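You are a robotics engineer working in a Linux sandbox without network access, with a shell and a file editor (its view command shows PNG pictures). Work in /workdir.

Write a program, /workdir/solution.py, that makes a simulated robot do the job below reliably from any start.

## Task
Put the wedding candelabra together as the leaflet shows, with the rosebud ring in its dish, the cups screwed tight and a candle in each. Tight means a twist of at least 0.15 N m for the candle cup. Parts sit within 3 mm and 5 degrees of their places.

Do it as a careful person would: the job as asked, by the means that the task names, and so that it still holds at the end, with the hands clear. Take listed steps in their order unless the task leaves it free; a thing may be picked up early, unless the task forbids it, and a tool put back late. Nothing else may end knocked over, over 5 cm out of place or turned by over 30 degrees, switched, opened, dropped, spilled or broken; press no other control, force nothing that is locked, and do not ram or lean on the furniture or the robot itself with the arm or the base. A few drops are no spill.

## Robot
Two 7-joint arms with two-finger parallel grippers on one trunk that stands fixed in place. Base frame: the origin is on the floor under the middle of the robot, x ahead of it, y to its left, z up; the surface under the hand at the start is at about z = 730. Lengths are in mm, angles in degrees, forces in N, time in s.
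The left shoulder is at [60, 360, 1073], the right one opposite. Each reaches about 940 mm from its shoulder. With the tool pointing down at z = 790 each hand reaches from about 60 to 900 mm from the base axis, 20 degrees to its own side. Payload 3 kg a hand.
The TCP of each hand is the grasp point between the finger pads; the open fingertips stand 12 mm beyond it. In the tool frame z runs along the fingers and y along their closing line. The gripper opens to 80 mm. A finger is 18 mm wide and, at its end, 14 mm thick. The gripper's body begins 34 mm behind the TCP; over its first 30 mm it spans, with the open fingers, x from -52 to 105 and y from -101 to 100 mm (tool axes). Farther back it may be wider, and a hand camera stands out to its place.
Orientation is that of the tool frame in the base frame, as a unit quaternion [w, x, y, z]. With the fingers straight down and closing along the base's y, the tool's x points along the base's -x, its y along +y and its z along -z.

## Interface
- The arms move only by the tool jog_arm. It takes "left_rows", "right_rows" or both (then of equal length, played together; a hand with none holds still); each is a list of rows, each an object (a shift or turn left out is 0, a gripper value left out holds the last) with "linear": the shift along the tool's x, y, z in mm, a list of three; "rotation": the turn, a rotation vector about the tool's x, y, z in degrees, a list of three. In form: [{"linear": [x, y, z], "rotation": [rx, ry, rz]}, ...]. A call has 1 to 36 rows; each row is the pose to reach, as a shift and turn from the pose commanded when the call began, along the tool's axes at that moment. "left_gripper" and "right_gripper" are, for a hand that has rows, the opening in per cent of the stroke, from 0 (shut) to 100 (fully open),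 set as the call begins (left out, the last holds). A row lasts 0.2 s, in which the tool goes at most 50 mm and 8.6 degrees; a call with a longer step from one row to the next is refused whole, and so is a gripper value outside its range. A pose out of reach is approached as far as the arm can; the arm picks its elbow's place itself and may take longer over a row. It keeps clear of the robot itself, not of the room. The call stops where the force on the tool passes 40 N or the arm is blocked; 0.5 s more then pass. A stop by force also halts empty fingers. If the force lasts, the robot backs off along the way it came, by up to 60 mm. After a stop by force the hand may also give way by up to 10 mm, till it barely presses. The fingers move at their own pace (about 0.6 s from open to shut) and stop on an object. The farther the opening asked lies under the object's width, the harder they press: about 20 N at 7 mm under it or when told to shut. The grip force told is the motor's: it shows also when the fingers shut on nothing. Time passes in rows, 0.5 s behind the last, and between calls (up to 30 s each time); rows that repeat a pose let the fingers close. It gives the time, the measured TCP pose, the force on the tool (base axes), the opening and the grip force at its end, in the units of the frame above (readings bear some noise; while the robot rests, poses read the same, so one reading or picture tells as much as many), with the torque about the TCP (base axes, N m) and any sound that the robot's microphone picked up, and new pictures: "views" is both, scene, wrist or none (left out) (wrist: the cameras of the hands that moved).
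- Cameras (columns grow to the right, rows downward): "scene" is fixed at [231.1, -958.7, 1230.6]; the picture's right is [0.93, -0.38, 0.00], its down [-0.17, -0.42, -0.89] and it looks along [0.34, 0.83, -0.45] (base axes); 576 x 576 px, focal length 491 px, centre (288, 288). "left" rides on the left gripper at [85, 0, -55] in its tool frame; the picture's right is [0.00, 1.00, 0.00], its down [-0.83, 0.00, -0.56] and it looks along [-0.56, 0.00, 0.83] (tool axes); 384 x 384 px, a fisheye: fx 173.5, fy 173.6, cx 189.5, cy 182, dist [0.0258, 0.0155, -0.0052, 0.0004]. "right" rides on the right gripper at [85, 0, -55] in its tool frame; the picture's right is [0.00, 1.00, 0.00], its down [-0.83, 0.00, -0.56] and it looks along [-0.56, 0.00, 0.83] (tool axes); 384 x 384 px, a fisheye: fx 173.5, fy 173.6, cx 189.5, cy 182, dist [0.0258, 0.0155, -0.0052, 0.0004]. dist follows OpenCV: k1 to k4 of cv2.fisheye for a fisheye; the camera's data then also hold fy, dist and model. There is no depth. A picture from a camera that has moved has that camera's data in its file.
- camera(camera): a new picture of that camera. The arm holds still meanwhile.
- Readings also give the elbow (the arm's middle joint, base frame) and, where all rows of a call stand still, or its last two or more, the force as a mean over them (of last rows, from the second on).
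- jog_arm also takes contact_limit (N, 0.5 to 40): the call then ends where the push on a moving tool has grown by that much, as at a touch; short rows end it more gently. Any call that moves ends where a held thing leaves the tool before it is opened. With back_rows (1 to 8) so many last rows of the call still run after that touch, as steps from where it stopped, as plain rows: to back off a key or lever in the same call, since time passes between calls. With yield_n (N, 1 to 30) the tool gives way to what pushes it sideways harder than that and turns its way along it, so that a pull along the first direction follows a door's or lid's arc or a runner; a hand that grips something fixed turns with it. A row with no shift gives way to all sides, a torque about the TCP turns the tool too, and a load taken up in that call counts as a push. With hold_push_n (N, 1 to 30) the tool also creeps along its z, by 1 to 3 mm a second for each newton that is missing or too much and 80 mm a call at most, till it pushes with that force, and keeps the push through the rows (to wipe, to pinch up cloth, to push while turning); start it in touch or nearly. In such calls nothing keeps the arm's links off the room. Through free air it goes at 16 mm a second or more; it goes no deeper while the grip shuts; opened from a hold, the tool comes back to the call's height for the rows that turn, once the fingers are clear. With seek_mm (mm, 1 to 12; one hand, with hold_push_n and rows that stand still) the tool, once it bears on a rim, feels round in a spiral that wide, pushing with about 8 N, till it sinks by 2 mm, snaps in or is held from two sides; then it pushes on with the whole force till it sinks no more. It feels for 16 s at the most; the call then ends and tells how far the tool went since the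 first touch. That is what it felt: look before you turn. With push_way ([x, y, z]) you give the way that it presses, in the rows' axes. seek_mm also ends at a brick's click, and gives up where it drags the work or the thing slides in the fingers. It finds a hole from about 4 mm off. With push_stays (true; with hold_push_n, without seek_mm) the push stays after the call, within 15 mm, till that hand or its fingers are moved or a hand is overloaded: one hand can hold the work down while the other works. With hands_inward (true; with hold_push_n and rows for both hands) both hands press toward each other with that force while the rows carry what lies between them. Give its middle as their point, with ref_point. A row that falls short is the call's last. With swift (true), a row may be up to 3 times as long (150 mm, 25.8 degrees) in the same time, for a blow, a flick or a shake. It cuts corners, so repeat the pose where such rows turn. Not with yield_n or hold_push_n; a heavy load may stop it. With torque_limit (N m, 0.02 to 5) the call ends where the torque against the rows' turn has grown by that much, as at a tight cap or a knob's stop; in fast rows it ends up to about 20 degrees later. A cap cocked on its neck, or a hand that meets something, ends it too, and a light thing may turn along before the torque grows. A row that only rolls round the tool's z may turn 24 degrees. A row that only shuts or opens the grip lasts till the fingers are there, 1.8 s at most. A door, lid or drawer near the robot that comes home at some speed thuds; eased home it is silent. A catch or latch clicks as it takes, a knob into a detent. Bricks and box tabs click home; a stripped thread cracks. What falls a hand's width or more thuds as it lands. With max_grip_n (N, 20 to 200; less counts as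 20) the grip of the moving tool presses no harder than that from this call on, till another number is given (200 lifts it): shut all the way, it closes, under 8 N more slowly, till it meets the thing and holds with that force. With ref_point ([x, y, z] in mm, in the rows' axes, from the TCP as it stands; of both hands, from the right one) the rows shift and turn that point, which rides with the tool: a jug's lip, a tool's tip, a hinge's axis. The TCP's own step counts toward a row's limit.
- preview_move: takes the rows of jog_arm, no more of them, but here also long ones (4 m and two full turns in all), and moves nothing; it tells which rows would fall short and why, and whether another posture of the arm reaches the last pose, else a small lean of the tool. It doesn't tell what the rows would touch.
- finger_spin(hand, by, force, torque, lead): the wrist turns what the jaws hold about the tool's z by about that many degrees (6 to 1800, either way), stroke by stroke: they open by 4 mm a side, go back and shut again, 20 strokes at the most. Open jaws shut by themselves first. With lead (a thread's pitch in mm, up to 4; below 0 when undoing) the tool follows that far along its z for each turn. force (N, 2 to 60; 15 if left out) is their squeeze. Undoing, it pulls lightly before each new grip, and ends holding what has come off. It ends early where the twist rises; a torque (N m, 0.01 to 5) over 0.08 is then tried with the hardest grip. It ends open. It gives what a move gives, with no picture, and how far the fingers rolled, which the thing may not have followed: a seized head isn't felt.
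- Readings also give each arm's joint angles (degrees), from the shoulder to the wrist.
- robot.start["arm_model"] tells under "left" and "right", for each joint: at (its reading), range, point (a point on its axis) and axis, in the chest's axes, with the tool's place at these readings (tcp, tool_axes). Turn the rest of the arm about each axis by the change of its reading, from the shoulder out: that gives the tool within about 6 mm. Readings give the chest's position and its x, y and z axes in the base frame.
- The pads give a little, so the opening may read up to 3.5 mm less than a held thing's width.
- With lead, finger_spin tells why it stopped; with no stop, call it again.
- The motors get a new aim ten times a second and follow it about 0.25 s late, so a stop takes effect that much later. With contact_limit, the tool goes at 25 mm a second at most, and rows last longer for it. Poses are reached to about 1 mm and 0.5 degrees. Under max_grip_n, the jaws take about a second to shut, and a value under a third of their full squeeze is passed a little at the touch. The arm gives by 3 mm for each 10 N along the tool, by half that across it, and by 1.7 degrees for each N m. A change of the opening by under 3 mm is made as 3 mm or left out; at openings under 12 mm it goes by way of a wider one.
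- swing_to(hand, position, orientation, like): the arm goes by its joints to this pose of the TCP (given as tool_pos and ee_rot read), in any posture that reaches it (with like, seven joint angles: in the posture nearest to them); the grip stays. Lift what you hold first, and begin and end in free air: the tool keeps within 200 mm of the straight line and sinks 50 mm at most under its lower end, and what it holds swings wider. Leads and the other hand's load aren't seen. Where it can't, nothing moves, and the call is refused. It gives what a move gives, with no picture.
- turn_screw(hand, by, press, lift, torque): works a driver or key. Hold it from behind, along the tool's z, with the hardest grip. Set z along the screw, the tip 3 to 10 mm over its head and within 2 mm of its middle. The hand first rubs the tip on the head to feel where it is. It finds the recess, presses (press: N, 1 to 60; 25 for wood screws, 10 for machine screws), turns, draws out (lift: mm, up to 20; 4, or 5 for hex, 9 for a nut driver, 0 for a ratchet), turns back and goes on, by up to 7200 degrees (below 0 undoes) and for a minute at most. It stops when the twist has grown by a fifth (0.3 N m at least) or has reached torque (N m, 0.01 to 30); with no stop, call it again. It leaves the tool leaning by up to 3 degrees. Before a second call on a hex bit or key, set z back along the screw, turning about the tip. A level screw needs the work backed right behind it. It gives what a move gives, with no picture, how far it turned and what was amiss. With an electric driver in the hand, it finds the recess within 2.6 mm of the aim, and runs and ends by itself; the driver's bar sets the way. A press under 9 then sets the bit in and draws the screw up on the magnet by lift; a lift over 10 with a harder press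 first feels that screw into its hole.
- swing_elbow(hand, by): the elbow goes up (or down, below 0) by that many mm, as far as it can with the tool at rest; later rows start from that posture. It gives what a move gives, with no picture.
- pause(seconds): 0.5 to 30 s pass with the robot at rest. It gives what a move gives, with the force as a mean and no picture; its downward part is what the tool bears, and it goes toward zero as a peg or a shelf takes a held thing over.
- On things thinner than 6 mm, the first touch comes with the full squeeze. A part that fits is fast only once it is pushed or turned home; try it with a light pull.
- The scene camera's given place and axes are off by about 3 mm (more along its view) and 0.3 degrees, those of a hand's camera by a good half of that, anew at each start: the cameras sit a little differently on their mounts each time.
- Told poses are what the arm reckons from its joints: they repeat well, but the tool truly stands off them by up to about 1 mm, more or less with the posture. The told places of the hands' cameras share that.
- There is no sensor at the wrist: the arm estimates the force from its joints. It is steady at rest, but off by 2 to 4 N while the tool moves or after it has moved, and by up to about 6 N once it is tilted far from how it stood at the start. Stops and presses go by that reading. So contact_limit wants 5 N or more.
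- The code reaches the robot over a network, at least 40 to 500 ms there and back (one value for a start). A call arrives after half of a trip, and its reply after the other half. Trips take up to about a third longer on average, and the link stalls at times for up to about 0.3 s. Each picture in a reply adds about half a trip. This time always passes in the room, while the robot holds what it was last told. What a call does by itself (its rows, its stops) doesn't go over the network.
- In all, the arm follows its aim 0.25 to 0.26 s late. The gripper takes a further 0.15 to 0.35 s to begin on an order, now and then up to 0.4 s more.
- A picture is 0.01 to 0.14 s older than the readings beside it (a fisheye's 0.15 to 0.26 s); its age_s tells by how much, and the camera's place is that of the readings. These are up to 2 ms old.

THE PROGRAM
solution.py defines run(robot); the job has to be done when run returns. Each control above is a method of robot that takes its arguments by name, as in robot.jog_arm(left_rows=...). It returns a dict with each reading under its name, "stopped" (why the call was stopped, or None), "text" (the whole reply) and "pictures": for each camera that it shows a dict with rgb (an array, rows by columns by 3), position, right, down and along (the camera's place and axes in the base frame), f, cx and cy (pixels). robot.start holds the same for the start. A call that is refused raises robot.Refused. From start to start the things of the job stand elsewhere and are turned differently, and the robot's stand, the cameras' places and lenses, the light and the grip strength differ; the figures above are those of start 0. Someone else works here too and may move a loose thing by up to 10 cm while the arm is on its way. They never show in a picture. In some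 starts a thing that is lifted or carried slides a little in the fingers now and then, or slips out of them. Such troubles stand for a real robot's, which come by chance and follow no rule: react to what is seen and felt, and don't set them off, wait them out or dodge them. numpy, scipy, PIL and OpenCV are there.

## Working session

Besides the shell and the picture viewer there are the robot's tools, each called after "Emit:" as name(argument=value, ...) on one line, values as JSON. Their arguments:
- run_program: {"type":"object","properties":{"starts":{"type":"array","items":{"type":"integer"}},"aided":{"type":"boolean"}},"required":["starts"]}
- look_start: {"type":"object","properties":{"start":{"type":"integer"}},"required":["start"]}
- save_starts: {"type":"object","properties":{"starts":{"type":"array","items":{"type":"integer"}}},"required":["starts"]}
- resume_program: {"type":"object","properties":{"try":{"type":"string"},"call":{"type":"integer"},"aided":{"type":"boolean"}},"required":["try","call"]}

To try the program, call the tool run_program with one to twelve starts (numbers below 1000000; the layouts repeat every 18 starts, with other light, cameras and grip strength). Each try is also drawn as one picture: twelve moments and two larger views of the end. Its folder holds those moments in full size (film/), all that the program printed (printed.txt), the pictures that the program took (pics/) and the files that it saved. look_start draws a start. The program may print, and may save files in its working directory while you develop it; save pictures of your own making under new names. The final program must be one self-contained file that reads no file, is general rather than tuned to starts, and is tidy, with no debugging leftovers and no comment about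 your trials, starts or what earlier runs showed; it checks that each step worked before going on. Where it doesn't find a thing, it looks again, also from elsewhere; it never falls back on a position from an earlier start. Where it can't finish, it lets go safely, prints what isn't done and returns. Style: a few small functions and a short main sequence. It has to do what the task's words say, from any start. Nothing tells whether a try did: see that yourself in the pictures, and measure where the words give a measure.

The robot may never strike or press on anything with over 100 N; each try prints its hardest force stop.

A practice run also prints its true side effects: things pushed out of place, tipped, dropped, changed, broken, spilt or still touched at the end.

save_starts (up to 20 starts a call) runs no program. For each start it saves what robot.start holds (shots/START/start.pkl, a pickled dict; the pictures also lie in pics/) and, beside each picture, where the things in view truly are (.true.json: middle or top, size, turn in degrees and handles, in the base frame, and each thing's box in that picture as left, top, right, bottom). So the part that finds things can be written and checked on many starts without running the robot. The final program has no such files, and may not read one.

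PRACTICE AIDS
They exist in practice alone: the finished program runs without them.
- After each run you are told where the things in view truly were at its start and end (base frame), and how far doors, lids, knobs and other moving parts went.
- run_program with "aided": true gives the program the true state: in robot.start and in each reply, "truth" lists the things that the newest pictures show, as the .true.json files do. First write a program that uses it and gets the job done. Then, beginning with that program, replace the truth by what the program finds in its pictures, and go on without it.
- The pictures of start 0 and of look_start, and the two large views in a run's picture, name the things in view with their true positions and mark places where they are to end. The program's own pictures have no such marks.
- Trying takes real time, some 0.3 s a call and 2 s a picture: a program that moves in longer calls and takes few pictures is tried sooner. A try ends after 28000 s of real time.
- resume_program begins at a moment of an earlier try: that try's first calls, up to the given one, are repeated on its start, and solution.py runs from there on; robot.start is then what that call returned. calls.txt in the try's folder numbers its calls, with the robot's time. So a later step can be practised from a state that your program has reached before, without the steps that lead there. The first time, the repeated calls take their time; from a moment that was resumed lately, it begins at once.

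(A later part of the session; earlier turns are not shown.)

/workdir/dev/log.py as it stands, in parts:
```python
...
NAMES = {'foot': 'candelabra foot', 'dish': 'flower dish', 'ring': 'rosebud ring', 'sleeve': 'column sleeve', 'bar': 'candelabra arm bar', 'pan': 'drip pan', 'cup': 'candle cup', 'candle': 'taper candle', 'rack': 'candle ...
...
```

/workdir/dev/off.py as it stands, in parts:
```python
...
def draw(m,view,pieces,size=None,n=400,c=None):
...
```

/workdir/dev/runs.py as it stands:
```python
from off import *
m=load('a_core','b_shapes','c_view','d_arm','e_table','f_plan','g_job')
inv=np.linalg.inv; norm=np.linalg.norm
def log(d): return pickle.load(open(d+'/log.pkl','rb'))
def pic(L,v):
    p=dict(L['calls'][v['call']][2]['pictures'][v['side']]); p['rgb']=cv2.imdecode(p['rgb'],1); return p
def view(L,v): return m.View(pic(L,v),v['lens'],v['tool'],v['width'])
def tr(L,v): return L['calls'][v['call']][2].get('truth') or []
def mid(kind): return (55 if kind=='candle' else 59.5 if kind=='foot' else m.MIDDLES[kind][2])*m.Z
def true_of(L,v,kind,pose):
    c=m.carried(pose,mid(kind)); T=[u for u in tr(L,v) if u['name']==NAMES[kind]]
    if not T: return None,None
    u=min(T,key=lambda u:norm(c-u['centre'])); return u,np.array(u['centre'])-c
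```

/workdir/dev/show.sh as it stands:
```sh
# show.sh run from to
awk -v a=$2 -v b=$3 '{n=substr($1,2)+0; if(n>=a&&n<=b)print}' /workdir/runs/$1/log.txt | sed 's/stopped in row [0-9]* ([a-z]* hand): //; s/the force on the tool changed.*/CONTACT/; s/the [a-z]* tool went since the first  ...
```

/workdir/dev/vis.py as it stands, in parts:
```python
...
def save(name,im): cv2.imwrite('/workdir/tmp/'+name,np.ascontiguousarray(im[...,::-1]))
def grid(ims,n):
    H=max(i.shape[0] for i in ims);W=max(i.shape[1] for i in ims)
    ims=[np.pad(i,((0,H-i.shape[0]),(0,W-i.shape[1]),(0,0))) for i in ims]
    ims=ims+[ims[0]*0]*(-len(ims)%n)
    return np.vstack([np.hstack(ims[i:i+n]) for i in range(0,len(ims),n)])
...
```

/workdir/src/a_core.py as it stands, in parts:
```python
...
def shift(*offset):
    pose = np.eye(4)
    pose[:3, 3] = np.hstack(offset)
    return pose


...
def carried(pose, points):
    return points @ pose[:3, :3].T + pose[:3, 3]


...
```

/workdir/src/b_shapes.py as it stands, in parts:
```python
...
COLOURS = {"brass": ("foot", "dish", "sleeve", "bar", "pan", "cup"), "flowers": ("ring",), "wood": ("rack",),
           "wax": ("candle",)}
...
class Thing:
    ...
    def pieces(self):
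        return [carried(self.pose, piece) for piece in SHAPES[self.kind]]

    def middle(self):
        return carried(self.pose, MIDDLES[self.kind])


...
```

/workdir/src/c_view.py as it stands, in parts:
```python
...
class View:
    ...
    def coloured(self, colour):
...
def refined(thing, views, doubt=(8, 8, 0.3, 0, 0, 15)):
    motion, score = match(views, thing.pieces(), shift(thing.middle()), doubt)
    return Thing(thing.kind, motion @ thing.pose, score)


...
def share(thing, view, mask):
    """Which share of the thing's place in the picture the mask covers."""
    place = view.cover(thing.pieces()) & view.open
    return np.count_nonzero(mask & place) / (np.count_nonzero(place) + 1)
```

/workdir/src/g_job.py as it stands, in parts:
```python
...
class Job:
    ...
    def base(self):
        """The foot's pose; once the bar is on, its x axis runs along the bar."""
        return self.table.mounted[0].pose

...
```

```bash
cd /workdir; cat > tmp/a9.py <<'E'
import sys; sys.path.insert(0,'/workdir/dev')
from runs import *
import re
for d in sorted(glob.glob('runs/021_start*'))+glob.glob('runs/019_start*2'):
    L=log(d); V=L['views']
    for i,v in enumerate(V[:-1]):
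        if v['held'] and v['held'][0]=='cup' and v['tag']=='sight_held' and V[i-1]['tag']=='overlook':
            s=v['side']; u,e=true_of(L,v,'cup',v['tool']@inv(v['held'][1]))
            pans=[np.array(t['centre']) for t in tr(L,v) if t['name']=='drip pan' and t['centre'][2]>840]
            if u is None or not pans: continue
            pan=min(pans,key=lambda p:norm(p[:2]-u['centre'][:2]))
            off=np.array(u['centre'])-v['tool'][:3,3]; out=[]
            for n,k,r in L['calls'][v['call']+1:v['call']+14]:
                if 'contact_limit' in k and not out or 'seek_mm' in k:
                    c=np.array(r[s+'_tool_pos'])+off
                    out.append(('S' if r['stopped'] else 's')*('seek_mm' in k)+'%.1f/%.1f'%(norm((c-pan)[:2]),c[2]-864.5))
                if s+'_gripper' in k: out.append('open' if k[s+'_gripper']>0 else 'shut'); break
            print(d[5:],v['call'],u['tilt'],'inhand dz %.1f'%e[2],*out)
E
python3 tmp/a9.py
```

```text
021_start1 323 0 inhand dz -1.2 0.7/0.6 S0.9/0.3 S1.0/0.2 S0.6/-0.2 S1.1/-0.1 shut
021_start1 384 0 inhand dz 0.5 2.8/2.3 S0.2/0.0 open
021_start1 427 0 inhand dz 1.0 2.2/0.4 open
021_start1 515 1 inhand dz -1.2 1.6/-0.9 open
021_start10 300 0 inhand dz -0.4 1.5/0.0 open
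021_start10 342 0 inhand dz -0.1 0.5/0.2 open
021_start10 391 0 inhand dz 0.0 0.6/-0.5 open
021_start13 301 0 inhand dz -1.6 0.5/1.4 S0.3/0.0 S0.8/-0.2 s0.8/-0.2 S0.5/0.0 shut
021_start13 344 1 inhand dz 0.2 0.6/-0.2 open
021_start13 384 0 inhand dz -0.4 0.9/0.3 open
021_start13 428 0 inhand dz -0.1 3.4/2.8 S4.0/0.7 s15.2/0.5 open
021_start3 314 1 inhand dz -2.9 0.7/-0.5 S0.7/-0.5 S0.7/-0.5 S0.7/-0.6 S0.7/-0.6 shut
021_start3 352 0 inhand dz -1.2 0.6/0.8 s1.6/0.8 S0.8/0.4 S0.8/0.4 S0.7/0.4 shut
021_start3 390 0 inhand dz -1.3 1.5/0.1 S1.6/0.1 S1.6/0.1 S1.7/0.1 S1.6/0.1 shut
021_start3 429 1 inhand dz -1.4 0.6/0.2 S0.7/0.1 S0.8/0.2 S0.7/0.1 S0.7/0.1 shut
021_start3 470 0 inhand dz -1.3 0.9/0.4 S0.8/0.4 S0.9/0.4 S1.0/0.4 S0.9/0.4 shut
021_start5 363 1 inhand dz 0.7 0.8/0.9 open
021_start5 430 0 inhand dz 1.2 0.6/0.8 open
021_start5 478 0 inhand dz 0.4 0.6/0.7 open
021_start7 386 0 inhand dz -0.7 1.0/-0.5 open
021_start8 409 0 inhand dz -0.2 0.4/-0.2 open
021_start8 458 0 inhand dz 0.5 3.3/2.3 S4.0/0.2 open
021_start8 523 0 inhand dz -0.8 0.6/-0.5 open
021_start9 305 0 inhand dz -1.6 1.2/-0.4 s2.9/0.3 s0.8/-0.3 s0.7/-0.4 S0.7/-0.4 shut
021_start9 352 0 inhand dz -0.4 0.6/-0.8 open
021_start9 414 0 inhand dz -1.1 1.0/1.1 s13.1/0.0 S18.9/0.0 S21.9/-0.1 s31.5/-0.2 shut
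019_start2 232 0 inhand dz 0.1 3.0/2.6 S0.4/0.3 open
019_start2 270 1 inhand dz 0.2 1.4/-0.9 S3.3/-0.7 open
019_start2 315 1 inhand dz 0.0 1.7/-0.3 S3.2/-0.6 open
019_start12 236 0 inhand dz 0.5 0.9/0.2 S0.9/0.2 open
019_start12 317 20 inhand dz 0.8 1.8/3.7 S7.8/-2.3 shut
019_start12 345 18 inhand dz 1.3 0.9/4.5 s11.4/0.5 open
019_start12 384 0 inhand dz -1.0 1.7/0.3 s12.7/-0.2 open
```

```bash
cd /workdir; cat > tmp/a5.py <<'E'
import sys; sys.path.insert(0,'/workdir/dev')
from runs import *
for d in ['runs/021_start1']:
    L=log(d); V=L['views']; last=None; out=[]
    for i,v in enumerate(V):
        g=lambda n:[u for u in tr(L,v) if u['name']==NAMES[n]]
        if g('ring') and g('foot') and g('dish') and any(k=='ring' for k,p in v['mounted']):
            s=[(u['centre'][:2],u['yaw']) for u in (g('foot')[0],g('dish')[0],g('ring')[0])]
            if s!=last: print(v['call'],v['tag'],v['mounted'][-1][0],s); last=s
E
python3 tmp/a5.py; cat > tmp/a10.py <<'E'
import sys; sys.path.insert(0,'/workdir/dev')
from runs import *
ims=[]
for d in sorted(glob.glob('runs/021_start*')):
    L=log(d); V=L['views']
    for i,v in enumerate(V[:-1]):
        if v['tag']=='overlook' and v['mounted'][-1][0]=='ring' and not v['held']:
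            W=view(L,v); base=V[i+1]['mounted'][0][1]
            ims.append(draw(m,W,m.Thing('dish',base@m.shift(0,0,32)).pieces(),size=135,n=300)); break
save('v.png',grid(ims,4))
E
python3 tmp/a10.py
```

```text
123 overlook ring [([411.0, 0.0], -142.0), ([411.0, -1.0], -29.0), ([410.0, 1.0], -99.0)]
178 approach sleeve [([411.0, 0.0], -142.0), ([411.0, 0.0], -29.0), ([410.0, 1.0], -99.0)]
345 approach pan [([411.0, 0.0], -142.0), ([410.0, 0.0], -29.0), ([409.0, 1.0], -99.0)]
394 overlook cup [([411.0, 0.0], -142.0), ([410.0, 0.0], -29.0), ([407.0, 1.0], -99.0)]
411 approach cup [([410.0, 0.0], -143.0), ([410.0, -1.0], -30.0), ([407.0, 0.0], -100.0)]
435 overlook cup [([410.0, 0.0], -143.0), ([410.0, -1.0], -31.0), ([407.0, 0.0], -100.0)]
452 approach cup [([409.0, -1.0], -144.0), ([409.0, -2.0], -32.0), ([406.0, -1.0], -101.0)]
523 overlook cup [([409.0, -1.0], -144.0), ([409.0, -2.0], -31.0), ([406.0, -1.0], -101.0)]
542 approach cup [([410.0, -1.0], -144.0), ([409.0, -1.0], -31.0), ([406.0, 0.0], -101.0)]
```

View /workdir/tmp/v.png

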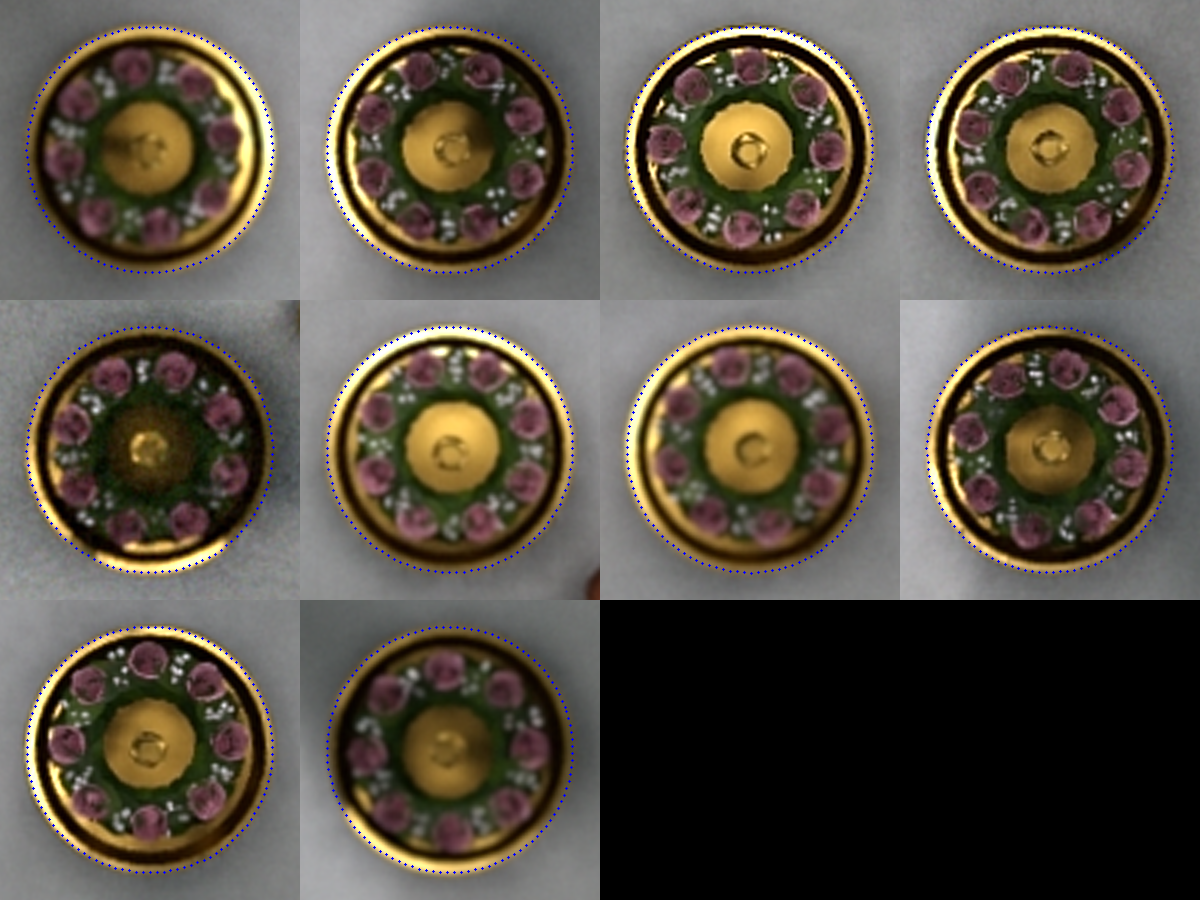

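```bash
cd /workdir; dev/show.sh 021_start9 405 500 150 | grep -v "right \['c\|left \['c" | head -30; echo; dev/show.sh 021_start5 0 700 150 | grep -B5 -A4 "MISHAP.*left the tool"; dev/show.sh 021_start0 385 420 150 | grep -v PREV
```

```text
[407 692] held 0.71 ERR cup [-0.9 0.3 0.4] tilt 90 yaw -179.0 w 27.8 [ 27. 24. 14. 136. -30. 35. -23.]
[407 692] took 27.8 [ 27. 24. 14. 136. -30. 35. -23.]
[411 696] base 0.96 [-2. 1.1 0. ] yaw 17.3 ERR foot [-2.3 0.2 -0.1] tilt 0 yaw 17.0 ERR cup [-2.3 0.2 -0.6] tilt 0 yaw 72.0
[415 701] held 0.56 ERR cup [-0. -0.3 1.1] tilt 0 yaw -85.0 w 27.8 [ -33. 69. 67. 116. 29. 32. -120.]
[419 721] right ['seek_mm'] [524.5, 47.3, 871.7] F [7.4, 6.7, 6.1] w 27.8 ['went: [-9.0, -8.4, -0.1]']
[421 732] right ['seek_mm'] [521.3, 42.2, 871.7] F [-0.1, -1.0, 1.4] w 27.8 ['went: [-3.1, -4.7, 0.0]', 'SANK
[423 740] right ['seek_mm'] [520.0, 39.3, 871.6] F [4.5, 4.8, 2.2] w 27.8 ['went: [-1.4, -3.3, -0.2]', 'SANK
[425 751] right ['seek_mm'] [512.7, 32.9, 871.5] F [0.2, 0.8, 7.9] w 27.8 ['went: [-7.3, -6.2, 0.1]']
[425 751] LOWERED cup False [-19.2 -22.9 1.4]
[426 752] MISHAP the cup didn't go onto its seat
[430 757] right [] [477.2, -9.6, 918.3] F [1.1, 0.3, 1.3] w 0.0 ['the held thing left the tool
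[430 757] MISHAP the right hand didn't get there: the held thing left the tool
[434 769] swing right True [-151.7 66.9 124.1 148.8 -49.9 86. 3.1] [-39.2 -34.2 -1.1 153.1 -0.8 61.2 -39.7]
[455 801] swing left True [-152. 66.1 123.4 148.6 -49.7 84.9 2.2] [-39. -34.4 -1.3 153.2 -0.7 61. -39.8]
[484 829] survey [array([ 0.4, -0.1, -0.9]), array([ 2.8, -0.5, -1.8])] lacks ['cup'] []
[484 829] MISHAP no hand can bring the cup to its place

[58 61] seen [-0.7 -1.6 0.2] ERR foot [ 1.1 -1.2 0.8] tilt 0 yaw -94.0
[59 64] right ['c'] [592.5, 32.4, 834.1] F [0.0, -0.4, 1.0] w 34.1 []
[62 66] held 0.89 ERR foot [-0.4 -1.9 0.7] tilt 1 yaw -105.0 w 8.8 [ 22. 35. 16. 101. -12. 46. -30.]
[62 66] took 8.8 [ 22. 35. 16. 101. -12. 46. -30.]
[64 68] right [] [506.0, 107.9, 864.6] F [1.2, -0.1, 2.0] w 0.0 ['the held thing left the tool
[64 68] MISHAP the right hand didn't get there: the held thing left the tool
[114 116] survey [array([-1. , -1. , 1.3]), array([ 3.2, 1.9, -0.3])] lacks [] []
[114 116] TAKE foot right [553.2 71.2 748.2] cost 0 pick [76.9 0. ] place [440. 165. 834. 90. -0.]
[121 125] seen [-1.2 -0.8 0.4] ERR foot [ 1. -0.6 1.2] tilt 0 yaw -102.0
[122 127] right ['c'] [551.8, 70.1, 835.1] F [-0.5, -0.1, 0.7] w 33.5 []
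[385 505] right ['c'] [562.0, -509.9, 745.8] F [-0.7, 1.7, -1.8] w 64.0 []
[388 508] held 0.80 ERR pan [ 1.2 1.7 -0. ] tilt 0 yaw 44.0 w 49.2 [-42. 30. 22. 130. -27. 24. -39.]
[388 508] took 49.2 [-42. 30. 22. 130. -27. 24. -39.]
[391 512] base 0.89 [0.4 0.1 0. ] yaw 75.0 ERR foot [ 0.3 -0.7 0.5] tilt 0 yaw -105.0 ERR pan [ 0.3 0.3 -0. ] tilt 0 yaw 135.0
[395 514] held 0.50 ERR pan [-1.2 1.1 0.2] tilt 0 yaw 94.0 w 49.2 [-20. -10. 53. 161. 18. 27. -75.]
[398 518] right ['c'] [388.6, -181.8, 853.8] F [-0.4, 3.4, -0.9] w 49.2 ['CONTACT
[398 518] LOWERED pan True [ 0.4 0.2 -2.5]
[403 522] base 0.86 [ 0.1 -0.7 0. ] yaw 76.0 ERR foot [ 0.4 -1.5 0.5] tilt 0 yaw -105.0 ERR pan [ 0.6 -1.1 0. ] tilt 0 yaw 94.0
[412 537] seen [-1. 0.2 0.4] ERR pan [0.6 2.8 0.2] tilt 0 yaw 155.0
[413 540] right ['c'] [930.3, -432.4, 747.9] F [-1.9, -0.4, 1.0] w 80.0 ['CONTACT
[416 546] TAKE pan right [ 867.9 -449. 735.9] cost 6 pick [156.8 15. ] place [427.2 -31.8 857.3 61. 15. ]
```

```bash
cd /workdir; cat > tmp/a11.py <<'E'
import sys; sys.path.insert(0,'/workdir/dev')
from runs import *
import collections
D=collections.defaultdict(list)
for d in sorted(glob.glob('runs/021_start*'))+glob.glob('runs/019_start*2'):
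    L=log(d); V=L['views']
    for i,v in enumerate(V[:-1]):
        if v['tag']=='approach':
            t=min([m.Thing(k,p) for k,p in v['loose']],key=lambda t:norm((t.middle()-v['tool'][:3,3])[:2]))
            u,e=true_of(L,v,t.kind,t.pose); W=view(L,v)
            f=m.refined(t,[W]); last=V[i+1]['tag']!='approach'
            e=99 if u is None else norm(e[:2])
            D[t.kind,last].append((f.score,e,m.share(t,W,W.bare),m.share(t,W,W.coloured([c for c in m.COLOURS if t.kind in m.COLOURS[c]][0])),d[9:],v['call']))
for k,v in sorted(D.items()):
    g=[x for x in v if x[1]<6]; a=np.array([x[:4] for x in g])
    print(k,len(g),'score',np.percentile(a[:,0],[0,10,50]),'bare',np.percentile(a[:,2],[50,90,100]),'col',np.percentile(a[:,3],[0,10,50]),[(np.round(x[:4],2).tolist(),x[4:]) for x in v if x[1]>=6][:3])
E
python3 tmp/a11.py
```

```text
('bar', False) 12 score [0.91 0.92 0.94] bare [0.   0.   0.01] col [0.88 0.88 0.89] []
('bar', True) 12 score [0.75 0.76 0.79] bare [0.   0.01 0.01] col [0.86 0.89 0.9 ] []
('candle', False) 14 score [0.07 0.2  0.25] bare [0.   0.01 0.15] col [0.43 0.61 0.71] [([0.77, 11.08, 0.78, 0.59], ('start5', 582)), ([0.65, 11.08, 0.17, 0.68], ('start5', 586)), ([0.71, 11.08, 0.79, 0.53], ('start5', 594))]
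('candle', True) 13 score [0.07 0.13 0.34] bare [0.   0.33 0.46] col [0.39 0.67 0.77] []
('cup', False) 42 score [0.78 0.87 0.98] bare [0.   0.07 0.12] col [0.46 0.72 0.86] [([0.98, 20.63, 0.7, 0.19], ('start13', 326)), ([0.56, 22.17, 0.56, 0.21], ('start3', 451)), ([0.0, 96.41, 1.0, 0.0], ('start2', 297))]
('cup', True) 41 score [0.5  0.65 0.87] bare [0.   0.06 0.12] col [0.07 0.37 0.56] []
('dish', False) 14 score [0.97 0.97 0.99] bare [0. 0. 0.] col [0.87 0.88 0.89] []
('dish', True) 14 score [0.67 0.71 0.83] bare [0.   0.   0.02] col [0.81 0.84 0.86] []
('foot', False) 18 score [0.9  0.96 0.99] bare [0.   0.   0.01] col [0.93 0.95 0.96] []
('foot', True) 14 score [0.86 0.89 0.92] bare [0.   0.01 0.01] col [0.92 0.93 0.95] []
('pan', False) 44 score [0.74 0.79 0.95] bare [0.   0.   0.01] col [0.86 0.92 0.95] [([0.0, 58.05, 0.97, 0.0], ('start1', 213))]
('pan', True) 41 score [0.47 0.68 0.77] bare [0.   0.   0.01] col [0.8  0.81 0.88] []
('rack', False) 7 score [0.94 0.94 0.97] bare [0.   0.01 0.01] col [0.76 0.77 0.82] []
('rack', True) 7 score [0.8  0.86 0.92] bare [0.01 0.01 0.02] col [0.66 0.71 0.83] []
('ring', False) 16 score [0.43 0.54 0.67] bare [0.   0.01 0.05] col [0.63 0.68 0.71] [([0.59, 47.56, 0.04, 0.72], ('start7', 104))]
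('ring', True) 15 score [0.45 0.48 0.53] bare [0.   0.02 0.06] col [0.73 0.8  0.83] [([0.02, 92.51, 1.0, 0.0], ('start7', 116))]
('sleeve', False) 12 score [0.95 0.99 0.99] bare [0.   0.01 0.01] col [0.75 0.78 0.81] []
('sleeve', True) 12 score [0.68 0.95 0.98] bare [0.   0.03 0.03] col [0.81 0.82 0.85] []
```

```bash
cd /workdir; cat > dev/moved.py <<'E'
"""things that moved between pictures although no hand was at them"""
from runs import *
for d in sys.argv[1:]:
    L=log(d); known=[]; out=[]
    for v in L['views']:
        T=tr(L,v); busy=[m.carried(v['tool'],-20*m.Z)]
        for name in set(u['name'] for u in T):
            new=[np.array(u['centre']) for u in T if u['name']==name]; old=[k for k in known if k[0]==name]
            for c in new:
                if c[2]>800 and name not in('leaflet','canopy pole') : continue
                k=min(old,key=lambda k:norm(k[1]-c),default=None)
                if k is None or norm(k[1]-c)>14: known.append([name,c,v['call']]); continue
                if norm(k[1]-c)>1.8 and name not in ('flower dish','rosebud ring','column sleeve','candelabra foot'): out.append(f"{name}@{k[1][:2]} {c-k[1]} calls {k[2]}-{v['call']}")
                k[1:]=c,v['call']
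    print(d,out)
E
python3 dev/moved.py runs/021_start*; dev/show.sh 021_start0 0 420 120 | grep TAKE
```

```text
runs/021_start0 []
runs/021_start1 ['candle cup@[ 499. -190.] [3. 5. 0.] calls 348-368', 'candle cup@[ 499. -191.] [2. 5. 1.] calls 353-376', 'candle cup@[ 501. -170.] [-10.   6.   0.] calls 478-498', 'candle cup@[ 500. -170.] [-10.   6.   0.] calls 483-506']
runs/021_start10 []
runs/021_start11 []
runs/021_start13 []
runs/021_start3 ['candle cup@[597. -44.] [4. 3. 0.] calls 339-374', 'candle cup@[598. -44.] [4. 4. 0.] calls 344-382', 'candle cup@[602. -40.] [2. 1. 1.] calls 382-420']
runs/021_start4 ['drip pan@[ 485. -300.] [3. 0. 0.] calls 323-345', 'drip pan@[ 485. -299.] [ 2. -1. -1.] calls 328-353', 'drip pan@[ 487. -300.] [-1.  2.  1.] calls 353-378']
runs/021_start5 []
runs/021_start6 []
runs/021_start7 []
runs/021_start8 ['drip pan@[545.   0.] [-1.  2.  0.] calls 246-256', 'candle rack@[ 759. -224.] [-8. 10.  0.] calls 625-654']
runs/021_start9 []
[52 56] TAKE foot left [435. -95. 748.3] cost 0 pick [-104.5 0. ] place [ 410. -105. 834. -105. 0.]
[124 143] TAKE foot left [435.7 -94.8 748. ] cost 0 pick [-106.5 -0. ] place [ 410. -105. 834. -105. 0.]
[187 222] TAKE foot left [434.5 -96.6 748.5] cost 0 pick [-104.9 0. ] place [ 410. -105. 834. -105. 0.]
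[205 250] TAKE dish right [632.9 89.6 738.2] cost 22 pick [149.4 50. ] place [ 409.6 -105.7 781. 120. 50. ]
[234 311] TAKE ring right [ 740.2 -105.1 741.7] cost 34 pick [142.4 42. ] place [ 408.5 -106.8 797.5 45. 42. ]
[266 360] TAKE sleeve left [792.9 177.2 757. ] cost 2 pick [-48. -0.] place [ 407. -106.6 817. -105. 0. ]
[317 429] TAKE bar right [ 631.4 -407.6 745.2] cost 2 pick [26.2 0. ] place [ 407.3 -108.9 836. 105. 0. ]
[347 463] TAKE pan right [ 596.6 -221.1 736. ] cost 2 pick [13.8 0. ] place [ 408.4 -106.4 855.2 89.9 0. ]
[375 492] TAKE pan right [ 561.1 -510.7 735.9] cost 4 pick [41.2 0. ] place [ 387.7 -182.2 855.3 90. 0. ]
[416 546] TAKE pan right [ 867.9 -449. 735.9] cost 6 pick [156.8 15. ] place [427.2 -31.8 857.3 61. 15. ]
```

```bash
cd /workdir; wc -l src/*.py; cat build.sh; cat src/a_core.py src/b_shapes.py
```

```text
   81 src/a_core.py
   90 src/b_shapes.py
  217 src/c_view.py
  134 src/d_arm.py
  135 src/e_table.py
  156 src/f_plan.py
  334 src/g_job.py
 1147 total
#!/bin/bash
cd /workdir; cat src/[a-g]_*.py > solution.py
[ "$1" = dev ] && cat dev/log.py >> solution.py
python3 -m py_compile solution.py && wc -l solution.py
"""Puts the wedding candelabra together, as its leaflet shows.

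The hand cameras find the parts by their outlines and map what stands around them. Each part is
taken with a grip that suits both the place where it lies and its seat, is set on by touch, and is
looked at before the next one. Lengths are in mm, angles in degrees, poses are 4 x 4 matrices.
"""
import itertools
from dataclasses import dataclass, replace
from functools import cached_property, partial

import cv2
import numpy as np
from numpy.linalg import inv, norm
from scipy import ndimage
from scipy.spatial.transform import Rotation

TABLE = 730.0
X, Y, Z = np.eye(3)


class Mishap(Exception):
    """A step didn't work; it may be tried again."""


# ---------------------------------------------------------------- geometry

def unit(v):
    return v / (norm(v, axis=-1, keepdims=True) + 1e-12)


def shift(*offset):
    pose = np.eye(4)
    pose[:3, 3] = np.hstack(offset)
    return pose


def turn(rotation_vector):
    pose = np.eye(4)
    pose[:3, :3] = Rotation.from_rotvec(rotation_vector, degrees=True).as_matrix()
    return pose


def rotation_of(pose):
    return Rotation.from_matrix(pose[:3, :3]).as_rotvec(degrees=True)


def down(yaw=0.0, pitch=0.0):
    """The fingers point down; a pitch above 0 lifts the camera's side of the hand."""
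    return turn(yaw * Z) @ turn((180 + pitch) * Y)


def raised(pose, by):
    return shift(by * Z) @ pose


def carried(pose, points):
    return points @ pose[:3, :3].T + pose[:3, 3]


def bearing(v):
    return np.degrees(np.arctan2(v[1], v[0]))


def angle(a, b):
    return np.degrees(np.arccos(np.clip(unit(a) @ unit(b), -1, 1)))


def wrapped(degrees, period=360):
    return (degrees + period / 2) % period - period / 2


def apart(a, b):
    """The level distance between two poses."""
    return norm(a[:2, 3] - b[:2, 3])



def between(start, end, step=40.0):
    """Poses a row apart from start to end, which are given as (x, y, z, yaw, the tilt as a rotation vector)."""
    count = int(max(norm((end - start)[:3]) / step, norm((end - start)[3:]) / 7.5)) + 1
    return [shift(c[:3]) @ down(c[3]) @ turn(c[4:]) for c in np.linspace(start, end, count + 1)[1:]]

# ---------------------------------------------------------------- the parts, as unions of convex pieces

def lathe(*runs, x=0.0):
    """A turned shape about the z axis; each run of (radius, height) pairs is one convex piece."""
    round_about = np.exp(2j * np.pi * np.arange(32) / 32)
    return [np.vstack([np.c_[x + r * round_about.real, r * round_about.imag, np.full(32, z)] for r, z in run])
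            for run in runs]


def block(xs, ys, zs, gap=10.0):
    """Points on the faces of a box."""
    ticks = [np.linspace(low, high, int((high - low) / gap) + 2) for low, high in (xs, ys, zs)]
    points = np.array(list(itertools.product(*ticks)))
    return points[((points == points.min(0)) | (points == points.max(0))).any(1)]


def bar_shape():
    pieces = lathe([(12.5, 0), (12.5, 22)])
    for side in (-1, 1):
        pieces += lathe([(10, 0), (10, 20)], [(12.5, 20), (12.5, 22)], [(3, 22), (3, 30)], x=side * ARM)
        bends = [3.6 * BALL + [side * x, 0, z] for x, z in ((12, 12), (24, 17), (46, 7), (56, 5), (68, 9))]
        pieces += [np.vstack(pair) for pair in zip(bends, bends[1:])]
    return pieces


ARM = 78.0
BALL = unit(block((-1, 1), (-1, 1), (-1, 1), 1.5))
SHAPES = {
    "foot": lathe([(60, 0), (62.5, 3), (62.5, 5.5), (55, 11), (30, 20)], [(22, 20), (22, 32)], [(6.3, 32), (6.3, 87)],
                  [(5.5, 87), (5.5, 110)], [(3, 110), (3, 119)]),
    "dish": lathe([(47.5, 0), (53.8, 14), (53.5, 16)]),
    "ring": lathe([(36, 0), (42.8, 6), (42.5, 13), (37.5, 23)]),
    "sleeve": lathe([(12.7, 0), (12.7, 7)], [(9, 7), (12.2, 17), (13.4, 27), (12.2, 37), (9, 47)],
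                    [(12.7, 47), (12.7, 54)]),
    "bar": bar_shape(),
    "pan": lathe([(12, 0), (24.6, 4.5), (25, 10.5), (23, 12)]),
    "cup": lathe([(8.7, 0), (8.7, 8)], [(9, 8), (13.2, 14), (14, 20), (14.1, 36)]),
    "candle": lathe([(10.3, 0), (10.3, 92), (4, 106)]),
    "rack": [block((-95, 95), (-30, 30), (0, 34), 30)],
}
UPRIGHT = np.eye(4)
RESTS = {kind: [UPRIGHT] for kind in SHAPES} | {
    "sleeve": [UPRIGHT, shift(0, 0, 14) @ turn(90 * Y)],
    "cup": [UPRIGHT, shift(0, 0, 14.3) @ turn(90 * Y), shift(0, 0, 8.2) @ turn(70 * Y), shift(0, 0, 36) @ turn(180 * Y)],
    "candle": [shift(0, 0, 10.5) @ turn(90 * Y)],
}
SEATS = {"dish": 32, "ring": 35, "sleeve": 35, "bar": 89, "pan": 111, "cup": 116.5, "candle": 128}
STEPS = [(kind, 0) for kind in ("dish", "ring", "sleeve", "bar")] + [
    (kind, offset) for kind in ("pan", "cup", "candle") for offset in (0, -ARM, ARM)]
COUNTS = {kind: 3 if kind in ("pan", "cup", "candle") else 1 for kind in SHAPES}
COLOURS = {"brass": ("foot", "dish", "sleeve", "bar", "pan", "cup"), "flowers": ("ring",), "wood": ("rack",),
           "wax": ("candle",)}


def fingers(opening):
    """Both fingers in the tool frame."""
    tip, root = block((-9, 9), (0, 14), (-4, 12), 7), block((-10, 10), (6, 26), (-34, -22))
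    finger = [tip, np.vstack([tip[tip[:, 2] < -3], root])]
    return [(piece + opening / 2 * Y) * [1, side, 1] for piece in finger for side in (-1, 1)]


def pads(opening):
    return [(block((-8.5, 8.5), (0.7, 8.7), (-4.5, 12), 20) + opening / 2 * Y) * [1, side, 1] for side in (-1, 1)]


CAMERA, WRIST = np.array([85.0, 0, -55]), np.array([0.0, 0, -207])
HAND = np.vstack([block((-20, 20), (-100, 100), (-100, -34)), block((-52, -30), (-16, 16), (-75, -44)),
                  block((75, 107), (-15, 15), (-80, -50)), block((25, 85), (-12, 12), (-100, -80)),
                  block((-25, 25), (30, 90), (-150, -110)),
                  *lathe([(46 if z > -150 else 55, z) for z in range(-260, -100, 15)])])


@dataclass(eq=False)
class Thing:
    kind: str
    pose: np.ndarray
    score: float = 0.0

    def pieces(self):
        return [carried(self.pose, piece) for piece in SHAPES[self.kind]]

    def middle(self):
        return carried(self.pose, MIDDLES[self.kind])


MIDDLES = {kind: np.vstack(pieces)[:, 2].max() * (0.15 if kind == "foot" else 0.5) * Z
           for kind, pieces in SHAPES.items()}
SPANS = {kind: np.ptp(np.vstack(pieces), axis=0) for kind, pieces in SHAPES.items()}
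```

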